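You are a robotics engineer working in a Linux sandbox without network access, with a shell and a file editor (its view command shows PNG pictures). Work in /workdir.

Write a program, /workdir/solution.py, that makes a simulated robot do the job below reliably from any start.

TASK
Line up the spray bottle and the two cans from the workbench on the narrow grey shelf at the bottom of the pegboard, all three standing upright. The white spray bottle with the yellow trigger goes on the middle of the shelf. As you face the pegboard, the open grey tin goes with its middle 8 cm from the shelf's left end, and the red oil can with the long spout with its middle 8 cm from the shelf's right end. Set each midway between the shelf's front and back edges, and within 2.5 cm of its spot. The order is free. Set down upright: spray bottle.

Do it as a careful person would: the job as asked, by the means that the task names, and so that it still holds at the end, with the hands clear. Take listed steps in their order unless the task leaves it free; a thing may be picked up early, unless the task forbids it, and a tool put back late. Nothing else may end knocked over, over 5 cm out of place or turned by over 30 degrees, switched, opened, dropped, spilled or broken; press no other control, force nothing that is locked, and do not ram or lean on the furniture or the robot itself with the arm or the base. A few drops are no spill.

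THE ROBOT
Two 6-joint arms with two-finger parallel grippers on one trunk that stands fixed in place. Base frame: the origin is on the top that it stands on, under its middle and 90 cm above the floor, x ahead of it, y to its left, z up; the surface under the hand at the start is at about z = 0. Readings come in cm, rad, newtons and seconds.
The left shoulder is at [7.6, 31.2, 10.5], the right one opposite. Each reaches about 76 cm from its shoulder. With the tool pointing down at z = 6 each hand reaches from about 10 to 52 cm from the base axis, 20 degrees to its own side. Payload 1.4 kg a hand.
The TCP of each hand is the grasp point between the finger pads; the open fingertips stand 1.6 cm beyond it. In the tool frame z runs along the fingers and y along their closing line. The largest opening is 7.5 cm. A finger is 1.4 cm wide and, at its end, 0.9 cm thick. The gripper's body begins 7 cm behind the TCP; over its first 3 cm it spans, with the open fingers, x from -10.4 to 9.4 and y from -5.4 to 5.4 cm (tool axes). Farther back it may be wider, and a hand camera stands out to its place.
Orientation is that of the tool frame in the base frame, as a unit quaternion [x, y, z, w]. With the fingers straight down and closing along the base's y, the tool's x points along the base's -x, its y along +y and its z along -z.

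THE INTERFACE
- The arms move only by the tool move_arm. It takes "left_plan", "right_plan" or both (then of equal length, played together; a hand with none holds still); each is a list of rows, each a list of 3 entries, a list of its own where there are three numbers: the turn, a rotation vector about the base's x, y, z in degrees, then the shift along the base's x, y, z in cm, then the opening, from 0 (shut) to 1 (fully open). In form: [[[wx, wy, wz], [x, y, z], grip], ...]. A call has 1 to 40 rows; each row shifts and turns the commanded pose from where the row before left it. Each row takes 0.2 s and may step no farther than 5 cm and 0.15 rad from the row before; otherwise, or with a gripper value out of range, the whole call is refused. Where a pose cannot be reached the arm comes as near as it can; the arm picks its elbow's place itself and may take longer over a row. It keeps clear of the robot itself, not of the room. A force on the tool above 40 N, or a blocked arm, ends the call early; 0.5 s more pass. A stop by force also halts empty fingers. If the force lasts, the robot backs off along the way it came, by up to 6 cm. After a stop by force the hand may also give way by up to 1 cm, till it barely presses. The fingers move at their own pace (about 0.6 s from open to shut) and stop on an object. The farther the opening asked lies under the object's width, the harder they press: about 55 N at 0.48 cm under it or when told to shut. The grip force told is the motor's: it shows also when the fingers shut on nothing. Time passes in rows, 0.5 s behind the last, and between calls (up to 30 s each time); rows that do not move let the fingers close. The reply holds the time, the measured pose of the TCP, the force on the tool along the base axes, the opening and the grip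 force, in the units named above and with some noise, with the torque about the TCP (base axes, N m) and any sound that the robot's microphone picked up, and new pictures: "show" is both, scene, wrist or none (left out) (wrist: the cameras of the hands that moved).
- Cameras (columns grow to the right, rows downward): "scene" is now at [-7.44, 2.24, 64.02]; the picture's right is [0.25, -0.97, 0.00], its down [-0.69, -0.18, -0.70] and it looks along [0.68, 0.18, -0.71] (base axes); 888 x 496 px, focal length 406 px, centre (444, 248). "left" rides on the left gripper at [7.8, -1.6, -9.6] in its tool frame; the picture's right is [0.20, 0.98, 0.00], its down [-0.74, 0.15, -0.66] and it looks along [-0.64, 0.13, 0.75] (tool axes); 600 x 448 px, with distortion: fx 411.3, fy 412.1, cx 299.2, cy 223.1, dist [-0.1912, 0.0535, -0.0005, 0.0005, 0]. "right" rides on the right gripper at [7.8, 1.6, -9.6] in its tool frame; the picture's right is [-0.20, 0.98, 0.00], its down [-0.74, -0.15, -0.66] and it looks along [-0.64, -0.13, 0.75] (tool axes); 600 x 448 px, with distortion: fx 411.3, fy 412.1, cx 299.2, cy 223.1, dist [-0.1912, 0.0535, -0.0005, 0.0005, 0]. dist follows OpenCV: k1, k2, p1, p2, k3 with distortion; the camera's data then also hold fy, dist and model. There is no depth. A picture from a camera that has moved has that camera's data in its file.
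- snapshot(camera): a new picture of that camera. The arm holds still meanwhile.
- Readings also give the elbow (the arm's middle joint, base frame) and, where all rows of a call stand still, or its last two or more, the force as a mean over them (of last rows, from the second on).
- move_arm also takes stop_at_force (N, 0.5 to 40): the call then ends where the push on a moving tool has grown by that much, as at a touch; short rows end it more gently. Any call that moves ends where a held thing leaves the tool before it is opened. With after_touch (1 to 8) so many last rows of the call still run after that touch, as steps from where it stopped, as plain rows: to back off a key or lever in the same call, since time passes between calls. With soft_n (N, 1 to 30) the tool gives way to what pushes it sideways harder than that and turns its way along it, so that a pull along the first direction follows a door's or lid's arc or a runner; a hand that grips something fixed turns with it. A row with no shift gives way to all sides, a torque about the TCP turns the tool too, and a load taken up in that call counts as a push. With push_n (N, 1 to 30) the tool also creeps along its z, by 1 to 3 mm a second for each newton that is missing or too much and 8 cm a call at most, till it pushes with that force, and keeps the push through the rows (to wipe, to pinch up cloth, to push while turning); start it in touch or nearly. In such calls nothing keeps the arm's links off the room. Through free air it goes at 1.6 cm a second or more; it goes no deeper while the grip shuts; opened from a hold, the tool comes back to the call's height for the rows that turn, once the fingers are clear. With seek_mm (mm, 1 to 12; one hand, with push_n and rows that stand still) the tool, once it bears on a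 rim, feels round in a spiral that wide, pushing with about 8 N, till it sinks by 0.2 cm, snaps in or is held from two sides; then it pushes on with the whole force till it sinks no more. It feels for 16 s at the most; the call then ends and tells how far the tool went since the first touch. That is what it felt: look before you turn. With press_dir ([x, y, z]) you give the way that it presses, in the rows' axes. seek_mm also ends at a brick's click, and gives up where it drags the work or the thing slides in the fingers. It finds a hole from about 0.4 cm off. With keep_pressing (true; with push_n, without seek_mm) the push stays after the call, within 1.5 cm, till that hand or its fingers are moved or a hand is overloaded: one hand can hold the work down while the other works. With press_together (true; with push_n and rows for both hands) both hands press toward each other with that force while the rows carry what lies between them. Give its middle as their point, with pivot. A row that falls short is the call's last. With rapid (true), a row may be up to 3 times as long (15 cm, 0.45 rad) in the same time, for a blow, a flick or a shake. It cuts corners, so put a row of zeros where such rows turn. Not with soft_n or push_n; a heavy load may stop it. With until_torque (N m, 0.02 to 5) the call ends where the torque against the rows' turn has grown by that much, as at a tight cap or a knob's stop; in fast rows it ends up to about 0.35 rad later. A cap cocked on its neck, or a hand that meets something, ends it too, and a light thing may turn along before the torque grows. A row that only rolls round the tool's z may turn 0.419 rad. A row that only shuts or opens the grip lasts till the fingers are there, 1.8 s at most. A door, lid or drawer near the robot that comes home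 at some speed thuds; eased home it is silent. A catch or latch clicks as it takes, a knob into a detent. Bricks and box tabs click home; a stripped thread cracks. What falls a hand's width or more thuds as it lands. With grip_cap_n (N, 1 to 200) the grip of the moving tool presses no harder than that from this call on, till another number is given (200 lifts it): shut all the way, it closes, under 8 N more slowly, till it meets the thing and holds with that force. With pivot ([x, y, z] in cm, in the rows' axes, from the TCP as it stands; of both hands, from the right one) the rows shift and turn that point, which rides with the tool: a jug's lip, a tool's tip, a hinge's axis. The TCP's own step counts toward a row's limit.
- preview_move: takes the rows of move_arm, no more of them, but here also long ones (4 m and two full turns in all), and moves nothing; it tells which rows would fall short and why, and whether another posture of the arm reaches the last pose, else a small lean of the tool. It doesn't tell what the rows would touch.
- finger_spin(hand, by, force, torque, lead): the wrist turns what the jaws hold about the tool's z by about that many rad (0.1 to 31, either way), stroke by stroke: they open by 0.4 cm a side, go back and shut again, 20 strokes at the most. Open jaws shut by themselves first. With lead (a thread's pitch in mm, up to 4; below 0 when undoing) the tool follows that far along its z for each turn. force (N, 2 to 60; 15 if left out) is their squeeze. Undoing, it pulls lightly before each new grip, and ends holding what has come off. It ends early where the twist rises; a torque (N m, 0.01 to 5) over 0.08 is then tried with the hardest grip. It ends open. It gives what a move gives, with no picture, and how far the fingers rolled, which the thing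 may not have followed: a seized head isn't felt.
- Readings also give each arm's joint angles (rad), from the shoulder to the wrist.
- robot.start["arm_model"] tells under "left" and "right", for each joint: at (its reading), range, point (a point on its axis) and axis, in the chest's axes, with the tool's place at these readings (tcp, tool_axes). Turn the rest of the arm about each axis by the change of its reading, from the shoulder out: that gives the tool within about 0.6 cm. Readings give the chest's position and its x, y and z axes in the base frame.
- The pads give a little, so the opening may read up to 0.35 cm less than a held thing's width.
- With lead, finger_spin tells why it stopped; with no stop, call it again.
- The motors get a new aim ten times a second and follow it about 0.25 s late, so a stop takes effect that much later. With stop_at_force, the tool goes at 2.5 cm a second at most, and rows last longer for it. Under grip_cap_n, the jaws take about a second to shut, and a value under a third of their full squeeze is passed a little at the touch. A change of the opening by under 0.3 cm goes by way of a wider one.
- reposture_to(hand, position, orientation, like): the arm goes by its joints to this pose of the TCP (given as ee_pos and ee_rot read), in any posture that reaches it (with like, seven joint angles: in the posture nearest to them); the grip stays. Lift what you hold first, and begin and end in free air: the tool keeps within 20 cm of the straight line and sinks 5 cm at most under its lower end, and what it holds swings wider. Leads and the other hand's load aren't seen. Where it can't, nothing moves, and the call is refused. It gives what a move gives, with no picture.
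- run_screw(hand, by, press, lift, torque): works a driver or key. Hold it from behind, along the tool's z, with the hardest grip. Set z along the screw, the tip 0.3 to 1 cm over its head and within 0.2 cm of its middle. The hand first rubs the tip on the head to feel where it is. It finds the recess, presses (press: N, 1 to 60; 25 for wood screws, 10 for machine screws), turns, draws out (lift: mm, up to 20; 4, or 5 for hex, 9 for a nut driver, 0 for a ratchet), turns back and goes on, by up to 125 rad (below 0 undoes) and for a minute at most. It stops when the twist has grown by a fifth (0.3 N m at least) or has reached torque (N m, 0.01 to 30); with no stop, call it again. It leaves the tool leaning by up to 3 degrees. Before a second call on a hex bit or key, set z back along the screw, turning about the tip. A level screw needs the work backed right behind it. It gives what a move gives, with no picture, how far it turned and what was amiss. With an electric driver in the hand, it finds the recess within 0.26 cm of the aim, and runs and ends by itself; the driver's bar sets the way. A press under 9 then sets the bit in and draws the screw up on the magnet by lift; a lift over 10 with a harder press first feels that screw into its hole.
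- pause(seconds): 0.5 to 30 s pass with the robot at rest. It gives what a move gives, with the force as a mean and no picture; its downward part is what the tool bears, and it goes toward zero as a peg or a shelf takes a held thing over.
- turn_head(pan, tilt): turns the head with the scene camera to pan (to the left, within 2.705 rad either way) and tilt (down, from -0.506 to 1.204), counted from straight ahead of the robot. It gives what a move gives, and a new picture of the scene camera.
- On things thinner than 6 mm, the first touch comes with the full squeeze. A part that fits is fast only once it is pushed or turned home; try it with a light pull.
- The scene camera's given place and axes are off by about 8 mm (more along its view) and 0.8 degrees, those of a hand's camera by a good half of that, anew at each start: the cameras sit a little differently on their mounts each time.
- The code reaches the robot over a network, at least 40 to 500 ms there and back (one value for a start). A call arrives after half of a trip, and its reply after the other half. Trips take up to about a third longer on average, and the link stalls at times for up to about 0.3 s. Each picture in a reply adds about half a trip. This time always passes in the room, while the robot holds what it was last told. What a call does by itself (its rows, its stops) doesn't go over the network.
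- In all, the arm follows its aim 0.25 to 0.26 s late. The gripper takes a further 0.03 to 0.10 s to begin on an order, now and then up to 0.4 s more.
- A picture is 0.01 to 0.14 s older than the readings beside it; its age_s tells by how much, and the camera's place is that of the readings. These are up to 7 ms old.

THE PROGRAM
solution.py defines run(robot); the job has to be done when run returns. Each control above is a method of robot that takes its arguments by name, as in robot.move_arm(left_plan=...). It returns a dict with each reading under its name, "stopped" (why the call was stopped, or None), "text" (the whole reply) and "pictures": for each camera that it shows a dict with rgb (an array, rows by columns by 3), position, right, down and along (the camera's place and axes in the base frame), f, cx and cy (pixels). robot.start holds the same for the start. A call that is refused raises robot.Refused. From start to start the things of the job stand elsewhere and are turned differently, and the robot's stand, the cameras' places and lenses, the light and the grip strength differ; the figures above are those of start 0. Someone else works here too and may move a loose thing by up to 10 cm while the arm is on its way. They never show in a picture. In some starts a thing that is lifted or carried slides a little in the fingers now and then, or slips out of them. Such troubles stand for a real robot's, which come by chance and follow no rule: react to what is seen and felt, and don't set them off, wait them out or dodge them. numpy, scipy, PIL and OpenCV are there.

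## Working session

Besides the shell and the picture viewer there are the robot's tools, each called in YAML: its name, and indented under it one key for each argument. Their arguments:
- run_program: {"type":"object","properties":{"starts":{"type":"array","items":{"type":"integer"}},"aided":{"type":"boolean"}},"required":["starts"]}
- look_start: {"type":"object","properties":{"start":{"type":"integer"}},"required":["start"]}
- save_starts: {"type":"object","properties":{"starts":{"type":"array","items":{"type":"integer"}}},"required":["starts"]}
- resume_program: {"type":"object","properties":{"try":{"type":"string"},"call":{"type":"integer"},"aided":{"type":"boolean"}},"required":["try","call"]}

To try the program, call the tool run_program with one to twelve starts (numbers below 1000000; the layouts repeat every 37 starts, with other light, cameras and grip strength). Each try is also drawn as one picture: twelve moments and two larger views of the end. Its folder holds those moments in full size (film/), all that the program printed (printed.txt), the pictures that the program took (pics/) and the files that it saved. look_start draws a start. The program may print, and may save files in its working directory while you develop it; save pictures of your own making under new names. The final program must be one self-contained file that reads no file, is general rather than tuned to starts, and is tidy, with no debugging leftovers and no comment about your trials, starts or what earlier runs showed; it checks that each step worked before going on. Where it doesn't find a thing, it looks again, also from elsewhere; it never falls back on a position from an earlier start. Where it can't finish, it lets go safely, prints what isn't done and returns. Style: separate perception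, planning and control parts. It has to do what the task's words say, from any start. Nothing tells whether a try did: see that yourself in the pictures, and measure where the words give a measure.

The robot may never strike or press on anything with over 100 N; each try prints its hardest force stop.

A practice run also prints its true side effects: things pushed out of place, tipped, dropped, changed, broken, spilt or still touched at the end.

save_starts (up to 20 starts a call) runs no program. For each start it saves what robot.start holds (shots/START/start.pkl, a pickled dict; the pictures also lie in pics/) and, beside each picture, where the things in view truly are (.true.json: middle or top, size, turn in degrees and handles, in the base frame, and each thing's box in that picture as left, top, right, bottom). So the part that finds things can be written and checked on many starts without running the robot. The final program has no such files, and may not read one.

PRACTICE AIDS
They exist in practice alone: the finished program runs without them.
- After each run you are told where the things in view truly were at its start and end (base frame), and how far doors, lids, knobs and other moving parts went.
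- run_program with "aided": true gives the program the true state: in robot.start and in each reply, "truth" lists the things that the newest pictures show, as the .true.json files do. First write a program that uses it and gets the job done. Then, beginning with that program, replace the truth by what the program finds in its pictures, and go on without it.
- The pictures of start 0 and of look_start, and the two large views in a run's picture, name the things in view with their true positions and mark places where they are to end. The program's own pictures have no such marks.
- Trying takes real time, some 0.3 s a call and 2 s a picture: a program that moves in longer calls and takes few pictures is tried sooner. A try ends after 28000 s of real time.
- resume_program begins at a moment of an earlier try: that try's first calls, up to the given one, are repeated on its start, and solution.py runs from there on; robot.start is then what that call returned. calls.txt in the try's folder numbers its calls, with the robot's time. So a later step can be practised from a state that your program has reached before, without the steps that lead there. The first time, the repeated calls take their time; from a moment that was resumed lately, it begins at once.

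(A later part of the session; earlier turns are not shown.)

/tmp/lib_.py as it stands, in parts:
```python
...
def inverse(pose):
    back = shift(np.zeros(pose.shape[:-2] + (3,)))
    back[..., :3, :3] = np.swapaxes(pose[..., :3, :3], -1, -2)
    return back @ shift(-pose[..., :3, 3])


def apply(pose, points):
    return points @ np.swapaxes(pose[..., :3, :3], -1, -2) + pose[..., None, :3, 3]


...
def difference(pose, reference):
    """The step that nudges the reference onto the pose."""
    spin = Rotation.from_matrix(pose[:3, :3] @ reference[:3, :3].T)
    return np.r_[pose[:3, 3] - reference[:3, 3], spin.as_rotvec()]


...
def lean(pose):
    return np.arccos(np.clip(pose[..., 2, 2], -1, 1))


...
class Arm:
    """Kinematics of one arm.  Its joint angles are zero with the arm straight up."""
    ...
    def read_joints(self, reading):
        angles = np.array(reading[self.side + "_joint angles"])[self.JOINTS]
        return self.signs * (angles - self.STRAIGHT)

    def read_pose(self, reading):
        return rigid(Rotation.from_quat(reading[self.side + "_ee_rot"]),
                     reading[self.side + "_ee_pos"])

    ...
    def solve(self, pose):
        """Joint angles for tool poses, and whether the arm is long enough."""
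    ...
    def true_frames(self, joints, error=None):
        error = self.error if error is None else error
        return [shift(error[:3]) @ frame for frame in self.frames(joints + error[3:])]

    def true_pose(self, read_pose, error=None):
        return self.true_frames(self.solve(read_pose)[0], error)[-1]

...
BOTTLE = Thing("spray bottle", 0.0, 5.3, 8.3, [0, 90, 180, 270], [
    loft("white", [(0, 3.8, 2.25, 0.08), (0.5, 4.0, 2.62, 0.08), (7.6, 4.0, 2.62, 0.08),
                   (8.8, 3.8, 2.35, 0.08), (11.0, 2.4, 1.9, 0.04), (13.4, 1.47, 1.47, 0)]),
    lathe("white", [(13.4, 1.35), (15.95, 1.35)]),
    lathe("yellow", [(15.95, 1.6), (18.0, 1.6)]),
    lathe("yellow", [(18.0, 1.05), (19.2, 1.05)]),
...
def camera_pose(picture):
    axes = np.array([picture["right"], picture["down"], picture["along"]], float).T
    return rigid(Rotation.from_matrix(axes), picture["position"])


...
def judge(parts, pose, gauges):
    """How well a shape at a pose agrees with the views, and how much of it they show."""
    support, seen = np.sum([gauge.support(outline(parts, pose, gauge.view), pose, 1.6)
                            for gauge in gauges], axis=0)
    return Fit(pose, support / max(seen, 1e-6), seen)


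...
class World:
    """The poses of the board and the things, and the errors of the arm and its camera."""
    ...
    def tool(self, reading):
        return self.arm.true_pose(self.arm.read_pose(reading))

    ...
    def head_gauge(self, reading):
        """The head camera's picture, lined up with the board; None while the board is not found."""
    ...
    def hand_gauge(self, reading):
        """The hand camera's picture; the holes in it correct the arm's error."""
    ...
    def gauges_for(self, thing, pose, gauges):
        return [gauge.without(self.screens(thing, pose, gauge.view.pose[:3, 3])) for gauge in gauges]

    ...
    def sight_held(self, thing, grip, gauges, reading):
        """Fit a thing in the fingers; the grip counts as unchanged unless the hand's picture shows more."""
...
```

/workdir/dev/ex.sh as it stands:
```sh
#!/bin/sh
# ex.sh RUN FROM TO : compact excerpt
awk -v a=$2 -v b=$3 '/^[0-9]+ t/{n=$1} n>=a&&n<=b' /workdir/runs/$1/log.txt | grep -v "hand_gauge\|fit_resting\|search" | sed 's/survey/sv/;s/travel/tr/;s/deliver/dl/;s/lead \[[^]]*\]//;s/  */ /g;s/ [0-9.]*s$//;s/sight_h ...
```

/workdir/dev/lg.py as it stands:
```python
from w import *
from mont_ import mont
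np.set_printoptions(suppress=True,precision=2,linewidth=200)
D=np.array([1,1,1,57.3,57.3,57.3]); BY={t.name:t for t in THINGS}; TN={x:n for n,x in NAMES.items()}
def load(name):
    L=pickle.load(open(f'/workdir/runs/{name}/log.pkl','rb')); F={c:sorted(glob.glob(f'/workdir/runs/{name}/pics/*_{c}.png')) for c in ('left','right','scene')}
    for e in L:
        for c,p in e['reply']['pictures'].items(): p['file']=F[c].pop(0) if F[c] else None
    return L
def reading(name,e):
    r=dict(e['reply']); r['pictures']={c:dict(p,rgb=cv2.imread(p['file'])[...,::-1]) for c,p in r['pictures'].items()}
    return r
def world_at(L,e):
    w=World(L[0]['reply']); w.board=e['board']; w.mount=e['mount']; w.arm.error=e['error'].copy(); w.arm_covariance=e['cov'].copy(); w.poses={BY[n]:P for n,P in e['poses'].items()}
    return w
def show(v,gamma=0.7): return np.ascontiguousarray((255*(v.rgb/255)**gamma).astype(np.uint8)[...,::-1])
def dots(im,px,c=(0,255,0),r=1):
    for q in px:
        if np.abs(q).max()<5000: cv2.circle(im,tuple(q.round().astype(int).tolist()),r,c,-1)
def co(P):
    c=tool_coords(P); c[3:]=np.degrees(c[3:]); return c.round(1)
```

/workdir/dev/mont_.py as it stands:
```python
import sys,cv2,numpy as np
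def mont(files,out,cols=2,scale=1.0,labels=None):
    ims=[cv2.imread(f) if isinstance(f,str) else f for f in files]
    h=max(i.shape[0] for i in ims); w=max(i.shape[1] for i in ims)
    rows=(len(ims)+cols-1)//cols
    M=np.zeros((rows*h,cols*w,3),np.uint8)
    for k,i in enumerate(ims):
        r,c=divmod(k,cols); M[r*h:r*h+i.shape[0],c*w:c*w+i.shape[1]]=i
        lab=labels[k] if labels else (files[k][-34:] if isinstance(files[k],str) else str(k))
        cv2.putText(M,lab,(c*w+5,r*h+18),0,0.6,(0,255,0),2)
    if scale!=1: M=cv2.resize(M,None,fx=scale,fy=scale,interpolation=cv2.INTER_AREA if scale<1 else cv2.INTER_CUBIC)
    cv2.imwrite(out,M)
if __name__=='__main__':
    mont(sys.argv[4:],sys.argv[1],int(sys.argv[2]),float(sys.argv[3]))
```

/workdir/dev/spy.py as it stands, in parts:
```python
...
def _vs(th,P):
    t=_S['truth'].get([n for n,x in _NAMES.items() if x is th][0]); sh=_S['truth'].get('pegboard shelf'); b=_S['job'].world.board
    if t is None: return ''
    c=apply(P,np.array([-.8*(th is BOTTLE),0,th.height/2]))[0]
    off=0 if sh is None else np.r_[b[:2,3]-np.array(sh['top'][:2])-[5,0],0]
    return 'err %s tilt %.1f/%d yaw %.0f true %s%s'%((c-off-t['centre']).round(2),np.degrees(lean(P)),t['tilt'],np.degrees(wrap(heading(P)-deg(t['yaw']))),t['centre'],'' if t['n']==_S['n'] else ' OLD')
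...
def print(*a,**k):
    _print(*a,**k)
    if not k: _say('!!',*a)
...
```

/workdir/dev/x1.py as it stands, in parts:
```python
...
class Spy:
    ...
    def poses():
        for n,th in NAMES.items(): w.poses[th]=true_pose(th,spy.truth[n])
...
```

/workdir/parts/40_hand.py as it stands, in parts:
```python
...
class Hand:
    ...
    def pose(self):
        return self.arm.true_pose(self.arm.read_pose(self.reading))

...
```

```bash
cd /workdir/dev; python sm.py 039; grep -n "==" ../runs/039_start208/log.txt; ./ex.sh 039_start208 62 112 | cut -c1-140
```

```text
# 039_start208 t311 n 157 gre [-0.3 -0.1  0. ] spr [-0.6  0.1  0.1] oil [0.3 0.2 0.1]
    7:oil z10 p15 52:spr z14 p-7 [80 spray bottle has slid in the fingers.] [88 spray bottle has slid in the fingers.] 111:gre z5 p27
12:== transfer oil can cost 18 [34.9 14.7  9.5 -0.5  0.  15. ] -> [55.7 20.6 35.3 30.1  0.  15. ]
96:== transfer spray bottle cost 6 [47.2 19.6 14.2  0.3  0.  -7. ] -> [55.  36.6 40.   0.1  0.  -7. ]
204:== transfer grey tin cost 33 [39.4 35.6  5.4 15.   0.  27. ] -> [54.3 56.4 31.2 30.1  0.  27. ]
62 t127 advance/pick rows 4 [40.9 19.5 13.2 0.1 0.2 -6.8] w 7.47 F [ 1. -1. -0.] 
65 t131 advance/pick rows 7 [43.8 19.6 14. 0.3 0.3 -7.6] w 7.47 F [-2. 1. 1.] 
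67  sight spr q0.78 s0.40 err [ 0.02 -0.02 -0.05] tilt 0.0/0 yaw -0 true [44.0, 19.9, 11.2]
68 t136 advance/pick rows 7 [46.8 19.5 14.3 -0.2 0.1 -6.8] w 7.47 F [-2. 0. 2.] 
69  sight spr q0.62 s0.39 err [ 0.03 -0.02 -0.07] tilt 0.0/0 yaw -0 true [44.0, 19.9, 11.2]
70 t138 advance/pick rows 2 [46.8 19.4 14.3 -0.1 -0.1 -6.8] w 2.77 F [-1. -0. 3.] 
71  H spr q0.47 s0.30 err [ 0.08 -0.04 -0.11] tilt 0.0/0 yaw -0 true [44.0, 19.9, 11.2] ng1 grip [-0.1 -0. 0.2 -0.1 0.2 0. ]
72 t142 advance/pick rows 10 [46.7 19.4 14.7 -0.2 -0.1 -6.5] w 2.77 F [ 1. 0. -5.] 
74  H spr q0.58 s0.57 err [ 0.13 0.03 -0.17] tilt 0.4/0 yaw -0 true [43.8, 19.9, 11.9] ng2 grip [-0.1 -0. 0.2 -0.1 0.2 0. ]
75 t149 advance/dl/tr rows 10 [38.7 18.9 21.3 0.8 -0.3 -6.9] w 2.77 F [ 0. 0. -6.] 
76  H spr q0.58 s0.59 err [ 0.13 0.05 -0.16] tilt 0.3/0 yaw 0 true [35.9, 19.4, 18.2] ng2 grip [-0.1 -0. 0.2 -0.1 0.2 0. ]
77 t154 advance/dl/tr rows 10 [31.7 22.2 26.9 -6. 0.3 -7.1] w 2.77 F [ 0. -1. -7.] 
78  H spr q0.53 s0.72 err [ 0.06 0.04 -0.19] tilt 0.6/1 yaw -0 true [28.9, 22.6, 24.0] ng2 grip [-0.1 -0. 0.2 -0.1 0.2 0. ]
79 t159 advance/dl/tr rows 10 [ 28.5 30.4 31.5 -22.3 0.8 -7.2] w 2.77 F [ 1. -1. -3.] 
80  H spr q0.49 s0.80 err [-0.44 -0.46 0.6 ] tilt 10.1/8 yaw -1 true [25.7, 31.2, 26.0] ng2 grip [-0.1 0.2 1.9 1.6 -0.8 0.7]
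!! Looking again: the spray bottle has slid in the fingers.
81  H spr q0.48 s0.79 err [-0.22 -0.28 0.5 ] tilt 8.3/6 yaw -0 true [25.1, 30.2, 27.2] ng2 grip [-0.1 0.2 1.9 1.6 -0.8 0.7]
82 t166 advance/dl/tr rows 11 [ 29.2 27.1 42.8 -16.8 -3.6 -7.3] w 2.77 F [-0. -0. -5.] 
84  H spr q0.27 s0.75 err [-0.03 -0.26 0.62] tilt 1.0/2 yaw -1 true [26.6, 28.4, 37.9] ng2 grip [-0.1 0.2 1.9 1.6 -0.8 0.7]
85 t173 advance/dl/tr rows 12 [ 31.2 36.7 45.9 -22.7 -3.6 -5.2] w 2.77 F [ 0. -1. -6.] 
86  H spr q0.40 s0.84 err [-0.53 -0.64 0.51] tilt 13.5/11 yaw -1 true [28.4, 36.8, 39.7] ng2 grip [ 0.1 0.2 2.2 2.5 -0.5 0.7]
87 t178 advance/dl/tr rows 13 [ 39.4 40.9 45. -18.7 -2.2 -6.3] w 2.77 F [-2. 1. -8.] 
88  H spr q0.51 s0.75 err [-0.04 -0.05 -0.05] tilt 7.5/9 yaw -1 true [36.7, 41.2, 42.1] ng2 grip [-0. 0.1 0.2 1.2 -0.2 0.6]
!! Looking again: the spray bottle has slid in the fingers.
89  H spr q0.61 s0.73 err [ 0.05 0.01 -0.06] tilt 4.1/4 yaw -0 true [36.7, 41.3, 40.7] ng2 grip [-0.1 0.1 0.2 0.1 0.6 0.5]
90 t185 advance/dl/tr rows 8 [42.9 41.4 44.2 -4.3 1.1 -5.5] w 2.77 F [ 1. 2. -3.] 
92  H spr q0.55 s0.63 err [ 0.08 -0.02 -0.2 ] tilt 2.8/3 yaw -1 true [39.6, 41.7, 40.8] ng2 grip [-0.1 0.1 0.2 0.1 0.6 0.5]
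93 t190 advance/dl/tr rows 7 [45.2 36.7 43.7 -0.2 0.1 -6.5] w 2.77 F [ 2. 1. -2.] 
94  H spr q0.51 s0.58 err [ 0.03 -0.02 -0.19] tilt 0.7/1 yaw -1 true [42.1, 37.1, 40.6] ng2 grip [-0.1 0.1 0.2 0.1 0.6 0.5]
95 t197 advance/dl rows 20 [54.9 36.7 43.1 0.4 -0.1 -5. ] w 2.77 F [-3. -1. -8.] 
97  H spr q0.46 s0.52 err [ 0.01 -0.06 -0.19] tilt 0.6/1 yaw -0 true [52.1, 36.9, 40.7] ng2 grip [-0.1 0.1 0.2 0.1 0.6 0.5]
98 t202 advance/dl rows 5 [55.1 36.7 42.1 0.5 0.4 -5.6] w 2.77 F [ 3. 2. -2.] 
100  H spr q0.44 s0.53 err [ 0. -0.06 -0.18] tilt 0.2/0 yaw -0 true [52.2, 37.0, 39.2] ng2 grip [-0.1 0.1 0.2 0.1 0.6 0.5]
101 t207 advance/dl/touch_down rows 9 [54.8 36.7 40.1 -0. 0.2 -6.7] w 2.77 F [ 4. -0. -3.] 
102 t210 advance/dl/touch_down rows 12 [54.8 36.9 39.9 0.2 -0.4 -6.8] w 2.77 F [ 2. -0. 2.] 
103  H spr q0.40 s0.52 err [ 0.01 -0.02 -0.2 ] tilt 0.8/1 yaw -0 true [52.0, 37.1, 37.1] ng2 grip [-0.1 0.1 0.2 0.1 0.6 0.5]
104 t213 advance/dl/release rows 2 [54.7 36.7 40.1 0.1 -0.3 -6.5] w 5.99 F [-2. 1. -1.] 
105 t216 advance/next_transfer/sv/rise/back_out rows 12 [48.7 36.8 39.3 0.6 -0.6 -6.7] w 5.99 F [ 1. -0. 1.] 
106 t219 advance/next_transfer/sv/tr rows 9 [40. 41.2 36.7 12.5 -1.4 10.6] w 5.99 F [ 1. -1. -2.] 
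107 108 t222 advance/next_transfer/sv/tr rows 8 [32.2 44.9 34.8 23.1 -0.8 26.4] w 5.99 F [-2. -1. -4.] 
109 110 t226 advance/next_transfer/sv/tr rows 8 [24.4 48.6 32.8 32.8 -0.3 42.1] w 5.99 F [-1. 0. -3.] 
111 == transfer grey tin cost 33 [39.4 35.6 5.4 15. 0. 27. ] -> [54.3 56.4 31.2 30.1 0. 27. ]
112 t229 advance/pick rows 2 [24.1 48.8 32.6 32.7 -0.3 42.4] w 4.16 F [ 1. -1. 2.] 
```

```bash
cd /workdir/dev; awk '/^[0-9]+ t/{n=$1} n>=77&&n<=89' ../runs/039_start208/log.txt | grep -v "fit_resting\|search" | sed 's/advance\/deliver\///;s/  */ /g' | cut -c1-175
```

```text
77 t154 travel rows 10 [31.7 22.2 26.9 -6. 0.3 -7.1] w 2.77 lead [ 0.1 -0.7 -0.4 0.8 -0.1 0.1] F [ 0. -1. -7.] 
78 t155 travel/watch/look rows 1 both [31.7 22.2 26.9 -6. 0.3 -7.1] w 2.77 lead [ 0.1 -0.7 -0.4 0.8 -0.1 0.1] F [ 0. -1. -6.] 
 hand_gauge holes 213 doubt [0.1 0.1 0.1 0.1 0.1 0.1] 0.2s
 sight_held spr q0.53 s0.72 err [ 0.06 0.04 -0.19] tilt 0.6/1 yaw -0 true [28.9, 22.6, 24.0] ng2 grip [-0.1 -0. 0.2 -0.1 0.2 0. ] 0.7s
79 t159 travel rows 10 [ 28.5 30.4 31.5 -22.3 0.8 -7.2] w 2.77 lead [ 0.1 -0.7 -0.4 0.8 -0.1 0.1] F [ 1. -1. -3.] 
80 t160 travel/watch/look rows 1 both [ 28.4 30.3 31.4 -22.7 1.2 -6.9] w 2.77 lead [ 0.1 -0.7 -0.4 0.8 -0.1 0.1] F [ 2. -2. -3.] 
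 hand_gauge holes 178 doubt [0.1 0.1 0.1 0.1 0.1 0.1] 0.1s
 sight_held spr q0.49 s0.80 err [-0.44 -0.46 0.6 ] tilt 10.1/8 yaw -1 true [25.7, 31.2, 26.0] ng2 grip [-0.1 0.2 1.9 1.6 -0.8 0.7] 0.8s
!! Looking again: the spray bottle has slid in the fingers.
81 t162 look rows 1 both [ 28.5 30.9 31.4 -23. -8.5 -4.6] w 2.77 lead [ 0.1 -0.7 -0.4 0.8 -0.1 0.1] F [-0. -0. -4.] 
 hand_gauge holes 188 doubt [0. 0.1 0.1 0.1 0.1 0.1] 0.1s
 sight_held spr q0.48 s0.79 err [-0.22 -0.28 0.5 ] tilt 8.3/6 yaw -0 true [25.1, 30.2, 27.2] ng2 grip [-0.1 0.2 1.9 1.6 -0.8 0.7] 0.7s
82 t166 travel rows 11 [ 29.2 27.1 42.8 -16.8 -3.6 -7.3] w 2.77 lead [ 0.1 -0.7 -0.4 0.8 -0.1 0.1] F [-0. -0. -5.] 
83 t167 travel rows 3 [ 29.8 27.5 41.9 -16.4 -2.9 -5.3] w 2.77 lead [-0.4 0.2 -0.6 1.9 -1. 1.6] F [ 0. 1. -10.] 
84 t168 travel/watch/look rows 1 both [ 29.8 27.6 41.8 -16.1 -3. -5.1] w 2.77 lead [-0.4 0.2 -0.6 1.9 -1. 1.6] F [-0. 2. -7.] 
 hand_gauge holes 175 doubt [0.1 0.1 0.1 0.1 0.1 0.1] 0.1s
 sight_held spr q0.27 s0.75 err [-0.03 -0.26 0.62] tilt 1.0/2 yaw -1 true [26.6, 28.4, 37.9] ng2 grip [-0.1 0.2 1.9 1.6 -0.8 0.7] 1.0s
85 t173 travel rows 12 [ 31.2 36.7 45.9 -22.7 -3.6 -5.2] w 2.77 lead [-0.4 0.2 -0.6 1.9 -1. 1.6] F [ 0. -1. -6.] 
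86 t174 travel/watch/look rows 1 both [ 31.2 36.7 45.9 -22.8 -3.7 -5.2] w 2.77 lead [-0.4 0.2 -0.6 1.9 -1. 1.6] F [ 0. -1. -7.] 
 hand_gauge holes 154 doubt [0.1 0.1 0.1 0.1 0.1 0.1] 0.1s
 sight_held spr q0.40 s0.84 err [-0.53 -0.64 0.51] tilt 13.5/11 yaw -1 true [28.4, 36.8, 39.7] ng2 grip [ 0.1 0.2 2.2 2.5 -0.5 0.7] 0.8s
87 t178 travel rows 13 [ 39.4 40.9 45. -18.7 -2.2 -6.3] w 2.77 lead [-0.4 0.2 -0.6 1.9 -1. 1.6] F [-2. 1. -8.] 
88 t179 travel/watch/look rows 1 both [ 39.4 40.8 45. -18.8 -2.2 -6.3] w 2.77 lead [-0.4 0.2 -0.6 1.9 -1. 1.6] F [-2. 0. -8.] 
 hand_gauge holes 150 doubt [0.1 0.1 0.1 0.1 0.1 0.1] 0.2s
 sight_held spr q0.51 s0.75 err [-0.04 -0.05 -0.05] tilt 7.5/9 yaw -1 true [36.7, 41.2, 42.1] ng2 grip [-0. 0.1 0.2 1.2 -0.2 0.6] 1.0s
!! Looking again: the spray bottle has slid in the fingers.
89 t181 look rows 1 both [ 39.4 40.7 45.2 -18.2 8.7 -9.1] w 2.77 lead [-0.4 0.2 -0.6 1.9 -1. 1.6] F [-2. 0. -6.] 
 hand_gauge holes 159 doubt [0. 0.1 0.1 0.1 0.1 0.1] 0.1s
 sight_held spr q0.61 s0.73 err [ 0.05 0.01 -0.06] tilt 4.1/4 yaw -0 true [36.7, 41.3, 40.7] ng2 grip [-0.1 0.1 0.2 0.1 0.6 0.5] 0.9s
```

```bash
cd /workdir/dev; cat > /tmp/t.py <<'EOF'
from lg import *
rows=[]
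for d in sorted(glob.glob('/workdir/runs/03[1-9]_start*')):
    name=d.split('/')[-1]
    if not os.path.exists(d+'/log.pkl'): continue
    L=pickle.load(open(d+'/log.pkl','rb')); arm=Arm(L[0]['reply'],'left'); out=[]
    for e,f in zip(L[1:],L[2:]):
        if 'left' in e['reply']['pictures'] and e['grip'] is not None and e['mount'] is not None:
            P=arm.read_pose(e['reply']); a=arm.true_pose(P,e['error']); b=arm.true_pose(P,f['error'])
            dd=difference(b,a); ang=np.degrees(np.linalg.norm(dd[3:])); q=np.degrees(arm.read_joints(e['reply']))
            rows.append((e['thing'][:3],ang,np.linalg.norm(dd[:3]),*q))
            if ang>3.5: out.append('%d:%s %.0f/%.1f q%s'%(e['n'],e['thing'][:3],ang,np.linalg.norm(dd[:3]),q[3:].round().astype(int)))
    if out: print(name,*out[:7],len(out))
for t in ('gre','spr','oil'):
    A=np.array([r[1:] for r in rows if r[0]==t]); print(t,len(A),np.percentile(A[:,0],[50,90,97,99,100]),np.percentile(A[:,1],[50,90,97,99,100]))
EOF
OMP_NUM_THREADS=1 PYTHONPATH=.:$PYTHONPATH python /tmp/t.py | sed 's/  */ /g' | cut -c1-260
```

```text
033_start171 85:spr 6/1.4 q[ -7 73 -20] 87:spr 4/1.4 q[-10 65 -13] 2
039_start208 80:spr 9/0.8 q[-28 79 -32] 84:spr 6/1.7 q[21 47 -4] 86:spr 7/0.8 q[-28 81 -42] 88:spr 11/0.4 q[ -7 66 -11] 89:spr 5/1.3 q[ -6 65 -10] 5
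gre 513 [0.17 0.4 0.58 0.82 1.69] [0.1 0.21 0.29 0.35 0.55]
spr 549 [ 0.27 0.52 0.76 4.42 11.11] [0.11 0.26 0.42 1.33 2.08]
oil 444 [0.22 0.44 0.62 1.05 1.2 ] [0.11 0.25 0.3 0.34 0.36]
```

```bash
cd /workdir/dev; cat > /tmp/t.py <<'EOF'
from lg import *
rows=[]
for d in sorted(glob.glob('/workdir/runs/0[23]*_start*')):
    name=d.split('/')[-1]
    if not os.path.exists(d+'/log.pkl') or int(name[:3])<28: continue
    L=pickle.load(open(d+'/log.pkl','rb')); arm=Arm(L[0]['reply'],'left'); out=[]
    for e,f in zip(L[1:],L[2:]):
        if 'left' in e['reply']['pictures'] and e['grip'] is not None and e['mount'] is not None and e['thing'][:3]=='spr':
            P=arm.read_pose(e['reply']); a=arm.true_pose(P,e['error']); b=arm.true_pose(P,f['error'])
            dd=difference(b,a); ang=np.degrees(np.linalg.norm(dd[3:])); q=np.degrees(arm.read_joints(e['reply']))
            rows.append((ang,np.linalg.norm(dd[:3]),*q,e['grip'][2,3]))
            if abs(q[4])>52 or ang>1.5: out.append('%d:%.1f(q%d z%d)'%(e['n'],ang,q[4],e['grip'][2,3]))
    if out: print(name,*out[:12])
A=np.array(rows)
for lo in range(0,90,10):
    m=(np.abs(A[:,6])>=lo)&(np.abs(A[:,6])<lo+10)
    if m.any(): print(lo,m.sum(),np.percentile(A[m,0],[50,90,100]))
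EOF
OMP_NUM_THREADS=1 PYTHONPATH=.:$PYTHONPATH python /tmp/t.py | sed 's/  */ /g' | cut -c1-260; awk '/^[0-9]+ t/{n=$1} n>=83&&n<=92' ../runs/033_start171/log.txt | grep -v "fit_resting\|search\|hand_gauge" | sed 's/advance\/deliver\///;s/lead \[[^]]*\]//;s/  */ /g' | cut -c1-150
```

```text
028_start134 80:6.1(q73 z14) 82:3.8(q71 z14)
028_start136 71:0.1(q-60 z14) 73:0.3(q-60 z14)
028_start140 33:0.3(q-56 z14) 35:0.1(q-55 z14)
031_start144 31:0.3(q-57 z14)
031_start146 32:0.4(q-52 z14)
031_start149 67:0.1(q-71 z14) 69:0.4(q-71 z14)
032_start153 35:0.3(q-61 z14) 37:0.2(q-64 z14)
032_start156 29:0.2(q-55 z15)
032_start158 28:0.3(q-55 z14) 30:0.3(q-54 z14)
033_start170 29:0.4(q-54 z14)
033_start171 85:6.0(q72 z14) 87:3.9(q65 z14)
036_start173 73:0.2(q-60 z14) 75:0.3(q-60 z14)
036_start177 33:0.2(q-57 z14) 35:0.1(q-55 z14)
036_start180 30:0.4(q-54 z14) 32:0.2(q-56 z14)
036_start181 31:0.5(q-57 z14)
039_start208 80:9.5(q79 z14) 81:2.4(q80 z16) 84:5.6(q46 z16) 86:7.2(q80 z16) 88:11.1(q65 z16) 89:4.9(q65 z14) 92:1.8(q41 z14)
0 204 [0.27 0.51 0.94]
10 193 [0.24 0.49 1.18]
20 97 [0.3 0.52 0.79]
30 73 [0.24 0.46 0.78]
40 46 [0.3 0.66 5.61]
50 26 [0.26 0.44 0.48]
60 9 [ 0.33 6.14 11.11]
70 6 [4.93 7.76 9.47]
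80 2 [4.8 6.75 7.24]
83 t179 travel/watch/look rows 1 both [28.1 23.6 26.6 -8.5 0.4 -7.4] w 2.82 F [-0. -2. -7.] 
 sight_held spr q0.54 s0.66 err [ 0.16 -0.08 -0.15] tilt 0.8/1 yaw -1 true [28.3, 23.6, 23.8] ng2 grip [-0. -0. 0.1 -0.1 -0.2 0.2] 1.5s
84 t184 travel rows 9 [ 24.7 30.6 32.3 -16.7 0.8 -7.3] w 2.82 F [ 0. -1. -3.] 
85 t185 travel/watch/look rows 1 both [ 24.6 30.6 32.3 -17.1 1.3 -7. ] w 2.82 F [ 1. -2. -3.] 
 sight_held spr q0.61 s0.69 err [ 0.09 -0.11 -0.02] tilt 5.1/5 yaw -0 true [24.9, 30.6, 27.9] ng2 grip [-0. 0. -0.1 0.4 0.1 0.2] 1.7s
86 t190 travel rows 11 [28.2 38.5 37. -7.6 0.5 -7.1] w 2.82 F [-3. 0. -7.] 
87 t191 travel/watch/look rows 1 both [28.2 38.5 37. -7.6 0.5 -7.1] w 2.82 F [-2. 1. -8.] 
 sight_held spr q0.49 s0.68 err [ 0.03 -0.24 -0.02] tilt 4.1/5 yaw -0 true [28.8, 38.8, 35.4] ng2 grip [-0. 0. -0.1 0.4 0.1 0.2] 1.3s
88 t196 travel rows 11 [35.6 41.9 40.7 3.9 -0.6 -7.2] w 2.82 F [-0. 0. -5.] 
89 t196 travel/watch/look rows 1 both [35.6 41.9 40.7 4. -0.5 -7.2] w 2.82 F [-1. -0. -6.] 
 sight_held spr q0.53 s0.59 err [ 0.07 -0.12 -0. ] tilt 0.9/0 yaw -0 true [36.1, 41.8, 37.6] ng2 grip [-0. 0. -0.1 0.4 0.1 0.2] 1.1s
90 t200 travel rows 9 [41.5 37. 43.6 -0.2 -0.6 -7.2] w 2.82 F [-2. -0. -8.] 
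91 t201 watch/look rows 1 both [41.5 37. 43.6 -0.2 -0.6 -7.2] w 2.82 F [-2. 0. -8.] 
 sight_held spr q0.48 s0.54 err [ 0.12 -0.05 -0.04] tilt 0.5/0 yaw -0 true [41.8, 36.8, 40.7] ng2 grip [-0. 0. -0.1 0.4 0.1 0.2] 1.0s
92 t208 advance/deliver rows 21 [51.4 37.2 43. 0.2 -0.2 -6. ] w 2.82 F [-5. -1. -9.] 
```

```bash
cd /workdir/dev; cat > rp.py <<'EOF'
"""replay the looks of an unlogged run: rp.py RUN LOGGED_RUN LOGGED_CALL FROM TO"""
from lg import *
def looks(run,L,e,a,b):
    S=L[0]['reply']; w=World(S); told=inverse(w.arm.read_pose(S))@camera_pose(S['pictures']['left']); d=f'/workdir/runs/{run}/pics/'
    for n in range(a,b+1):
        if not os.path.exists(d+'%03d_left.json'%n): continue
        pics={c:dict(json.load(open(d+'%03d_%s.json'%(n,c))),rgb=cv2.imread(d+'%03d_%s.png'%(n,c))[...,::-1]) for c in ('left','scene') if os.path.exists(d+'%03d_%s.json'%(n,c))}
        T=camera_pose(pics['left'])@inverse(told); q=w.arm.solve(T)[0]*w.arm.signs+w.arm.STRAIGHT
        r=dict(e['reply'],pictures=pics); r['left_ee_pos']=T[:3,3]; r['left_ee_rot']=Rotation.from_matrix(T[:3,:3]).as_quat(); r['left_joint angles']=np.insert(q,2,0)
        yield n,r
if __name__=='__main__':
    run,name=sys.argv[1:3]; k,a,b=map(int,sys.argv[3:6]); L=load(name); e=L[k]; w=world_at(L,e); th=BY[e['thing']]; grip=e['grip']
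    for n,r in looks(run,L,e,a,b):
        if 'scene' not in r['pictures']: continue
        before=w.tool(r); w.poses[th]=before@inverse(grip)
        G=[w.hand_gauge(r),w.head_gauge(r)]; T=w.tool(r)
        f=w.sight_held(th,grip,G,r); grip=inverse(f.pose)@T
        print(n,'q4 %.0f'%np.degrees(w.arm.read_joints(r)[4]),co(T),'upd',(difference(T,before)*D).round(1),'q%.2f'%f.quality,'grip',(difference(grip,e['grasp'])*D).round(1),'foot %.1f'%f.pose[2,3])
EOF
OMP_NUM_THREADS=1 PYTHONPATH=.:$PYTHONPATH python rp.py 038_start208 039_start208 76 85 172 | sed 's/  */ /g'
```

```text
85 q4 -21 [46.9 19.5 14.9 -0.4 -0.4 -6.5] upd [-0. 0. -0. 0.1 -0. 0.1] q0.58 grip [ 0. 0. -0.1 -0.2 0. -0. ] foot 0.8
87 q4 -34 [38.9 19.1 21.3 0.3 -0.3 -7.2] upd [ 0. 0.1 -0.1 0.3 -0.3 0.2] q0.58 grip [ 0. 0. -0.1 -0.2 0. -0. ] foot 7.2
89 q4 -26 [31.9 22.3 27. -6.7 -0.4 -7.7] upd [-0.2 0. 0.1 -0.2 -0.4 -0.2] q0.55 grip [ 0. 0. -0.1 -0.2 0. -0. ] foot 12.8
91 q4 79 [ 28.9 31.2 31.7 -22.5 -8. -5.5] upd [ 0.2 0.8 0.4 -7.7 4.9 0.7] q0.48 grip [ 0. 0.2 1.7 1.9 -1. 0.2] foot 16.0
92 q4 79 [ 28.6 30.4 32.8 -23.4 -4.4 -5.8] upd [-0.2 -0.7 1.2 3.7 -2. -0.4] q0.45 grip [ 0.1 0.2 2. 2.4 -0.1 0.4] foot 16.8
94 q4 81 [ 28.5 31.6 41.6 -21.9 0. -5.5] upd [-0.2 -0.3 0.2 3.5 -1.3 0.1] q0.34 grip [ 0.1 0.2 2. 2.4 -0.1 0.4] foot 25.4
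96 q4 81 [ 31.5 38.2 47. -21. -4.8 -5.5] upd [ 0.2 0.4 0.2 -0.8 -0.1 0.1] q0.39 grip [ 0.1 0.2 2. 2.4 -0.1 0.4] foot 31.0
98 q4 65 [ 39.5 41. 46.4 -18.3 2.1 -8.3] upd [ 0.1 -0.2 0.9 1.5 -1.7 -0.5] q0.38 grip [ 0.1 0.2 2. 2.4 -0.1 0.4] foot 30.3
100 q4 20 [44.9 36.7 43.8 0.1 1.3 -3.6] upd [-0.3 -0.2 -1.5 0.6 4.3 0.1] q0.42 grip [ 0.1 0.2 2. 2.4 -0.1 0.4] foot 27.6
104 q4 21 [45.4 36.8 45.7 0.2 2. -7.1] upd [-0. -0. 0. -0.2 0.1 0.2] q0.35 grip [ 0.1 0.2 2. 2.4 -0.1 0.4] foot 29.5
106 q4 15 [55.2 36.3 45.8 -0.1 2.1 -7.9] upd [-0.1 -0.3 0.1 0.1 0.3 0. ] q0.34 grip [ 0.1 0.2 2. 2.4 -0.1 0.4] foot 29.7
110 q4 15 [55.3 36.6 44.4 -0. 2.1 -8.4] upd [-0. -0.2 -0.1 -0. 0.1 -0.2] q0.32 grip [ 0.1 0.2 2. 2.4 -0.1 0.4] foot 28.2
114 q4 15 [55.2 36.6 42.6 -0.1 0.3 -7.2] upd [-0.1 -0.1 -0. 0. -0. -0. ] q0.31 grip [ 0.2 0.2 2. 2. -3.7 0. ] foot 26.4
117 q4 15 [ 54.9 36.9 42.6 0.3 0.2 -12.8] upd [-0.2 -0.1 0.4 0.3 -0.8 -0.1] q0.40 grip [ 0.1 0.1 0.3 0.2 -3. -0.2] foot 28.2
122 q4 15 [55.7 37. 42.6 0.1 -0.6 -6.8] upd [ 0. 0.2 -0.1 -0. 0.3 0.3] q0.44 grip [ 0.1 0.1 0.1 -0.1 -0.4 -0.1] foot 28.2
126 q4 24 [51.1 37.7 46.1 -3.2 -0.4 -7.9] upd [ 0.3 0.1 -0.2 -0.3 0.2 -0.2] q0.33 grip [ 0.1 0.1 0.1 -0.1 -0.4 -0.1] foot 31.7
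128 q4 21 [ 45.4 36.7 43.6 -0.3 -0. -10.1] upd [-0.1 0.2 -0.1 -0. -0. 0.2] q0.36 grip [ 0.1 0.1 0.2 0. 0.9 -0.2] foot 29.3
130 q4 21 [45.4 36.7 43.9 -0.3 0. -6.7] upd [ 0. 0. 0. 0. -0.1 0. ] q0.38 grip [ 0.1 0.1 0.2 0. 0.9 -0.2] foot 29.5
132 q4 15 [54.9 36.3 43.8 -0.5 -0.1 -5.9] upd [-0.1 -0.2 0.1 0.1 0.2 0.1] q0.41 grip [-0. -0. 0.1 -0.1 -6.8 -0.3] foot 29.5
135 q4 15 [ 54.9 36.3 43.8 -0.3 0. -13.3] upd [-0. -0.2 -0. 0.1 0. -0.2] q0.43 grip [-0.1 0. -0. 0.6 -8.5 -0.2] foot 29.5
137 q4 15 [ 54.9 36.4 43.7 -0.2 0.5 -15.6] upd [-0.1 -0.1 -0. -0. 0. -0.1] q0.39 grip [-0.1 0. -0. 0.6 -8.5 -0.2] foot 29.5
142 q4 15 [ 54.8 36.6 42.5 0.2 0.6 -16.6] upd [-0.1 0.1 0.1 0. -0.1 0.3] q0.38 grip [-0.1 0. -0. 0.6 -8.5 -0.2] foot 28.3
147 q4 15 [ 54.9 36.6 42.5 0.1 0.7 -16.4] upd [-0. 0. 0. -0. -0.1 0.1] q0.37 grip [-0.1 0. -0. 0.6 -8.5 -0.2] foot 28.3
152 q4 15 [ 54.9 36.5 42.5 -0.1 1. -16.4] upd [-0. -0.1 0. 0. -0. -0.1] q0.37 grip [-0.1 0. -0. 0.6 -8.5 -0.2] foot 28.3
157 q4 15 [ 54.9 36.6 42.5 -0.3 0.7 -16.5] upd [-0. -0. 0. -0. -0. -0.] q0.36 grip [-0.1 0. -0. 0.6 -8.5 -0.2] foot 28.3
160 q4 15 [ 54.4 36.4 42.5 0.1 1.5 -21.7] upd [-0.2 -0.1 0.3 0.1 -0.5 -0. ] q0.34 grip [ -0.1 0. 0.1 0.4 -11.2 -0.1] foot 28.3
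163 q4 15 [ 55.6 36.7 42.5 -0.3 0.1 -15.8] upd [ 0.1 0.2 -0.2 -0.1 0.3 0.1] q0.37 grip [-0.1 0. 0. 0.6 -9.2 -0.2] foot 28.3
167 q4 23 [ 50.4 37.7 46.4 -2.7 0.5 -16.5] upd [ 0.3 0. -0.2 -0.3 0.2 -0.3] q0.40 grip [-0.1 0. 0. 0.6 -8.3 -0.4] foot 32.3
169 q4 21 [ 45. 36.6 43.9 -0.2 0.5 -16.8] upd [-0. 0.2 -0. 0. -0. 0.2] q0.36 grip [-0.1 0. 0. 0.6 -8.3 -0.4] foot 29.7
171 q4 14 [ 55. 36.4 44.1 0.1 -0.7 -14.8] upd [-0.1 -0.1 0. 0.1 0.2 -0. ] q0.39 grip [-0.1 0. -0.1 0.6 -9.7 -0.5] foot 30.0
```

```bash
cd /workdir/dev; cat > /tmp/t.py <<'EOF'
from lg import *
rows=[]
for d in sorted(glob.glob('/workdir/runs/03[1-9]_start*')):
    name=d.split('/')[-1]
    if not os.path.exists(d+'/log.pkl') or name in('036_start176',): continue
    L=pickle.load(open(d+'/log.pkl','rb')); arm=Arm(L[0]['reply'],'left'); ref=None; hist=[]; first=None
    for e,f in zip(L[1:],L[2:]):
        if 'left' in e['reply']['pictures'] and e['mount'] is not None and not np.array_equal(e['error'],f['error']):
            q=arm.solve(arm.read_pose(e['reply']))[0]; cam=lambda er:(inverse(e['board'])@arm.true_frames(q,er)[-1]@e['mount'])
            now=cam(f['error'])
            if ref is not None:
                out=[difference(now,cam(x))[[1,2]] for x in (e['error'],ref,np.mean(hist,0),np.median(hist,0),np.mean(hist[-12:],0),np.median(hist[-7:],0))]
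                rows.append((name,e['n'],len(hist),np.abs(out).max(1),e['grip'] is not None and e['thing'][:3]))
            if e['tag'].endswith('survey/look'): ref=f['error']
            hist.append(f['error'])
A=np.array([r[3] for r in rows]); print(len(A)); print('last lookout mean median mean12 med7')
print(np.percentile(A,[50,90,99,99.9,100],axis=0))
for k in (2,5):
  for i in np.argsort(-A[:,k])[:14]: print(k,rows[i])
EOF
OMP_NUM_THREADS=1 PYTHONPATH=.:$PYTHONPATH python /tmp/t.py | sed 's/  */ /g' | cut -c1-200
```

```text
2700
last lookout mean median mean12 med7
[[0.09 0.21 0.15 0.16 0.15 0.15]
 [0.21 0.66 0.31 0.33 0.33 0.35]
 [0.58 1.38 0.64 0.73 0.73 0.85]
 [1.79 1.92 1.67 2.16 1.58 1.65]
 [2.3 2.51 2.39 2.38 2.34 2.38]]
2 ('039_start208', 84, 31, array([1.19, 2.51, 2.39, 2.38, 2.34, 2.38]), 'spr')
2 ('031_start141', 168, 47, array([2.3 , 2.07, 2.28, 2.27, 2.16, 2.15]), False)
2 ('031_start141', 242, 73, array([1.89, 0.79, 1.75, 2.2 , 0.94, 0.9 ]), False)
2 ('039_start208', 86, 32, array([0.84, 1.81, 1.63, 1.65, 1.42, 1.64]), 'spr')
2 ('031_start141', 276, 86, array([1.72, 0.53, 1.57, 2.15, 0.6 , 1.05]), False)
2 ('039_start208', 81, 30, array([0.99, 1.56, 1.52, 1.45, 1.5 , 1.41]), 'spr')
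2 ('031_start141', 347, 111, array([1.72, 0.86, 1.36, 1.14, 0.97, 1.3 ]), False)
2 ('031_start141', 554, 174, array([1.88, 0.96, 1.28, 1.28, 1.09, 1.08]), 'spr')
2 ('031_start141', 447, 149, array([1.52, 0.56, 1.27, 0.98, 0.67, 0.59]), False)
2 ('031_start141', 381, 124, array([1.67, 0.15, 1.26, 1.05, 0.39, 0.85]), False)
2 ('031_start141', 415, 137, array([1.75, 0.43, 1.23, 1.04, 0.59, 0.97]), False)
2 ('031_start141', 205, 60, array([1.53, 0.25, 1.21, 1.55, 0.02, 0.1 ]), False)
2 ('031_start147', 18, 5, array([1.2 , 2.01, 1.15, 1.24, 1.15, 1.24]), False)
2 ('033_start171', 85, 29, array([0.97, 1.09, 1.11, 1.18, 1.15, 1.27]), 'spr')
5 ('039_start208', 84, 31, array([1.19, 2.51, 2.39, 2.38, 2.34, 2.38]), 'spr')
5 ('031_start141', 168, 47, array([2.3 , 2.07, 2.28, 2.27, 2.16, 2.15]), False)
5 ('031_start141', 308, 98, array([0.82, 1.66, 0.72, 0.7 , 1.58, 1.67]), False)
5 ('039_start208', 86, 32, array([0.84, 1.81, 1.63, 1.65, 1.42, 1.64]), 'spr')
5 ('031_start141', 200, 59, array([0.73, 1.65, 0.34, 0.08, 1.58, 1.6 ]), False)
5 ('039_start208', 81, 30, array([0.99, 1.56, 1.52, 1.45, 1.5 , 1.41]), 'spr')
5 ('032_start153', 146, 42, array([0.04, 0.26, 0.34, 0.16, 0.88, 1.33]), False)
5 ('031_start141', 347, 111, array([1.72, 0.86, 1.36, 1.14, 0.97, 1.3 ]), False)
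5 ('033_start171', 85, 29, array([0.97, 1.09, 1.11, 1.18, 1.15, 1.27]), 'spr')
5 ('031_start147', 18, 5, array([1.2 , 2.01, 1.15, 1.24, 1.15, 1.24]), False)
5 ('031_start147', 48, 16, array([0.15, 1.16, 0.64, 1.11, 0.99, 1.2 ]), 'spr')
5 ('031_start141', 379, 123, array([0.32, 1.06, 0.43, 0.76, 0.99, 1.15]), False)
5 ('031_start141', 413, 136, array([0.3 , 0.94, 0.48, 0.73, 0.81, 1.09]), False)
5 ('031_start141', 554, 174, array([1.88, 0.96, 1.28, 1.28, 1.09, 1.08]), 'spr')
```

```bash
cd /workdir/dev; cat > /tmp/t.py <<'EOF'
from lg import *
rows=[]
for d in sorted(glob.glob('/workdir/runs/03[1-9]_start*')):
    name=d.split('/')[-1]
    if not os.path.exists(d+'/log.pkl') or name in('036_start176','031_start141','039_start208'): continue
    L=pickle.load(open(d+'/log.pkl','rb')); arm=Arm(L[0]['reply'],'left'); hist=[]; since=[]; ema=None
    for e,f in zip(L[1:],L[2:]):
        if 'left' in e['reply']['pictures'] and e['mount'] is not None and not np.array_equal(e['error'],f['error']):
            q=arm.solve(arm.read_pose(e['reply']))[0]; cam=lambda er:(inverse(e['board'])@arm.true_frames(q,er)[-1]@e['mount'])[1:3,3]
            now=cam(f['error']); look=e['tag'].endswith('survey/look')
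            if hist and not look:
                out=[now-x for x in (cam(e['error']),cam(np.mean(hist,0)),cam(np.mean(since,0)),np.median([cam(x) for x in since],0),cam(ema))]
                rows.append((name,e['n'],len(since),np.abs(out).max(1),e['grip'] is not None and e['thing'][:3]))
            if look: since=[]
            hist.append(f['error']); since.append(f['error']); ema=f['error'] if ema is None or look else ema+0.25*(f['error']-ema)
A=np.array([r[3] for r in rows]); print(len(A)); print('last mean meanSince medSince ema')
print(np.percentile(A,[50,90,99,99.9,100],axis=0))
for i in np.argsort(-A.max(1))[:12]: print(rows[i])
EOF
OMP_NUM_THREADS=1 PYTHONPATH=.:$PYTHONPATH python /tmp/t.py | sed 's/  */ /g' | cut -c1-200
```

```text
2241
last mean meanSince medSince ema
[[0.08 0.15 0.14 0.13 0.12]
 [0.18 0.31 0.29 0.3 0.27]
 [0.37 0.57 0.57 0.59 0.63]
 [1.03 0.85 0.86 0.87 1.08]
 [1.33 1.15 1.15 1.2 1.17]]
('031_start147', 23, 6, array([1.33, 0.17, 0.17, 0.3 , 0.15]), False)
('031_start147', 18, 5, array([1.2 , 1.15, 1.15, 1.2 , 1.17]), False)
('033_start171', 85, 11, array([0.97, 1.11, 1.15, 1.12, 1.12]), 'spr')
('036_start184', 12, 2, array([0.17, 0.78, 0.78, 0.78, 1.08]), False)
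('036_start175', 12, 2, array([0.05, 0.72, 0.72, 0.72, 1.05]), False)
('033_start171', 87, 12, array([1.05, 0.23, 0.16, 0.2 , 0.07]), 'spr')
('031_start147', 12, 2, array([0.05, 0.64, 0.64, 0.64, 0.96]), False)
('036_start180', 155, 19, array([0.08, 0.38, 0.82, 0.87, 0.53]), False)
('031_start147', 10, 1, array([0.87, 0.87, 0.87, 0.87, 0.87]), False)
('036_start184', 14, 3, array([0.2 , 0.49, 0.49, 0.07, 0.87]), False)
('032_start153', 12, 2, array([0.39, 0.71, 0.71, 0.71, 0.86]), False)
('036_start175', 14, 3, array([0.1 , 0.52, 0.52, 0.14, 0.86]), False)
```

```bash
cd /workdir/dev; cat > /tmp/t.py <<'EOF'
from lg import *
for d in sorted(glob.glob('/workdir/runs/03[1-9]_start*')):
    name=d.split('/')[-1]
    if not os.path.exists(d+'/log.pkl'): continue
    L=load(name); 
    for e,f in zip(L[1:],L[2:]):
        if 'left' in e['reply']['pictures'] and e['grip'] is not None and f['grip'] is not None and np.abs(e['grip']-f['grip']).max()>1e-3:
            th=BY[e['thing']]; w=world_at(L,e); r=reading(name,e); w.poses[th]=w.tool(r)@inverse(e['grip'])
            G=[w.hand_gauge(r)]+([w.head_gauge(r)] if 'scene' in r['pictures'] else []); T=w.tool(r)
            old,new=T@inverse(e['grip']),T@inverse(f['grip']); G=w.gauges_for(th,old,G)
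            t=e['truth'][TN[th]]; sh=e['truth'].get('pegboard shelf'); off=np.r_[w.board[:2,3]-np.array(sh['top'][:2])-[5,0],0]
            er=[np.linalg.norm(apply(P,np.array([-.8*(th is BOTTLE),0,th.height/2]))[0]-off-t['centre']) for P in (old,new)]
            q=[judge(th.parts,P,G[:1]).quality for P in (old,new)]
            print(name[4:].replace('start',''),e['n'],th.name[:3],'hand %.2f>%.2f'%tuple(q),'err %.1f>%.1f'%tuple(er),'tilt %.0f>%.0f/%d'%(np.degrees(lean(old)),np.degrees(lean(new)),t['tilt']),'OLD' if t['n']!=e['n'] else '')
EOF
OMP_NUM_THREADS=1 PYTHONPATH=.:$PYTHONPATH python /tmp/t.py > /tmp/o.txt; wc -l /tmp/o.txt; awk '{split($5,a,">"); d=a[2]-a[1]; split($7,b,">"); if (d<0.04 || b[2]>b[1]+0.25) print}' /tmp/o.txt
```

```text
293 /tmp/o.txt
141 490 spr hand 0.38>0.86 err 0.2>0.6 tilt 0>2/0 
144 75 gre hand 0.72>0.62 err 0.5>0.2 tilt 0>1/0 
146 85 gre hand 0.22>0.81 err 0.1>0.4 tilt 4>9/11 
151 127 gre hand 0.77>0.70 err 0.5>0.3 tilt 7>7/7 
155 114 spr hand 0.79>0.83 err 0.4>0.1 tilt 1>1/1 
160 120 gre hand 0.56>0.70 err 0.2>0.5 tilt 1>2/1 
170 73 gre hand 0.69>0.63 err 0.3>0.3 tilt 7>7/7 
173 24 gre hand 0.24>0.75 err 0.1>0.4 tilt 0>1/0 
176 27 gre hand 0.78>0.77 err 0.3>0.2 tilt 2>4/3 
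176 117 spr hand 0.82>0.81 err 0.5>0.2 tilt 1>1/1 
178 30 gre hand 0.35>0.31 err 2.5>0.5 tilt 1>1/1 
178 191 spr hand 0.75>0.80 err 0.0>0.3 tilt 0>2/0 
179 120 gre hand 0.26>0.83 err 0.2>0.5 tilt 0>0/1 
184 77 gre hand 0.21>0.69 err 0.2>0.5 tilt 1>1/0 
184 85 gre hand 0.68>0.68 err 0.1>0.1 tilt 3>3/2 
208 80 spr hand 0.35>0.26 err 2.3>1.0 tilt 6>8/8 
208 86 spr hand 0.28>0.27 err 1.2>1.1 tilt 9>10/11 
208 88 spr hand 0.26>0.30 err 2.2>0.2 tilt 1>2/9 
```

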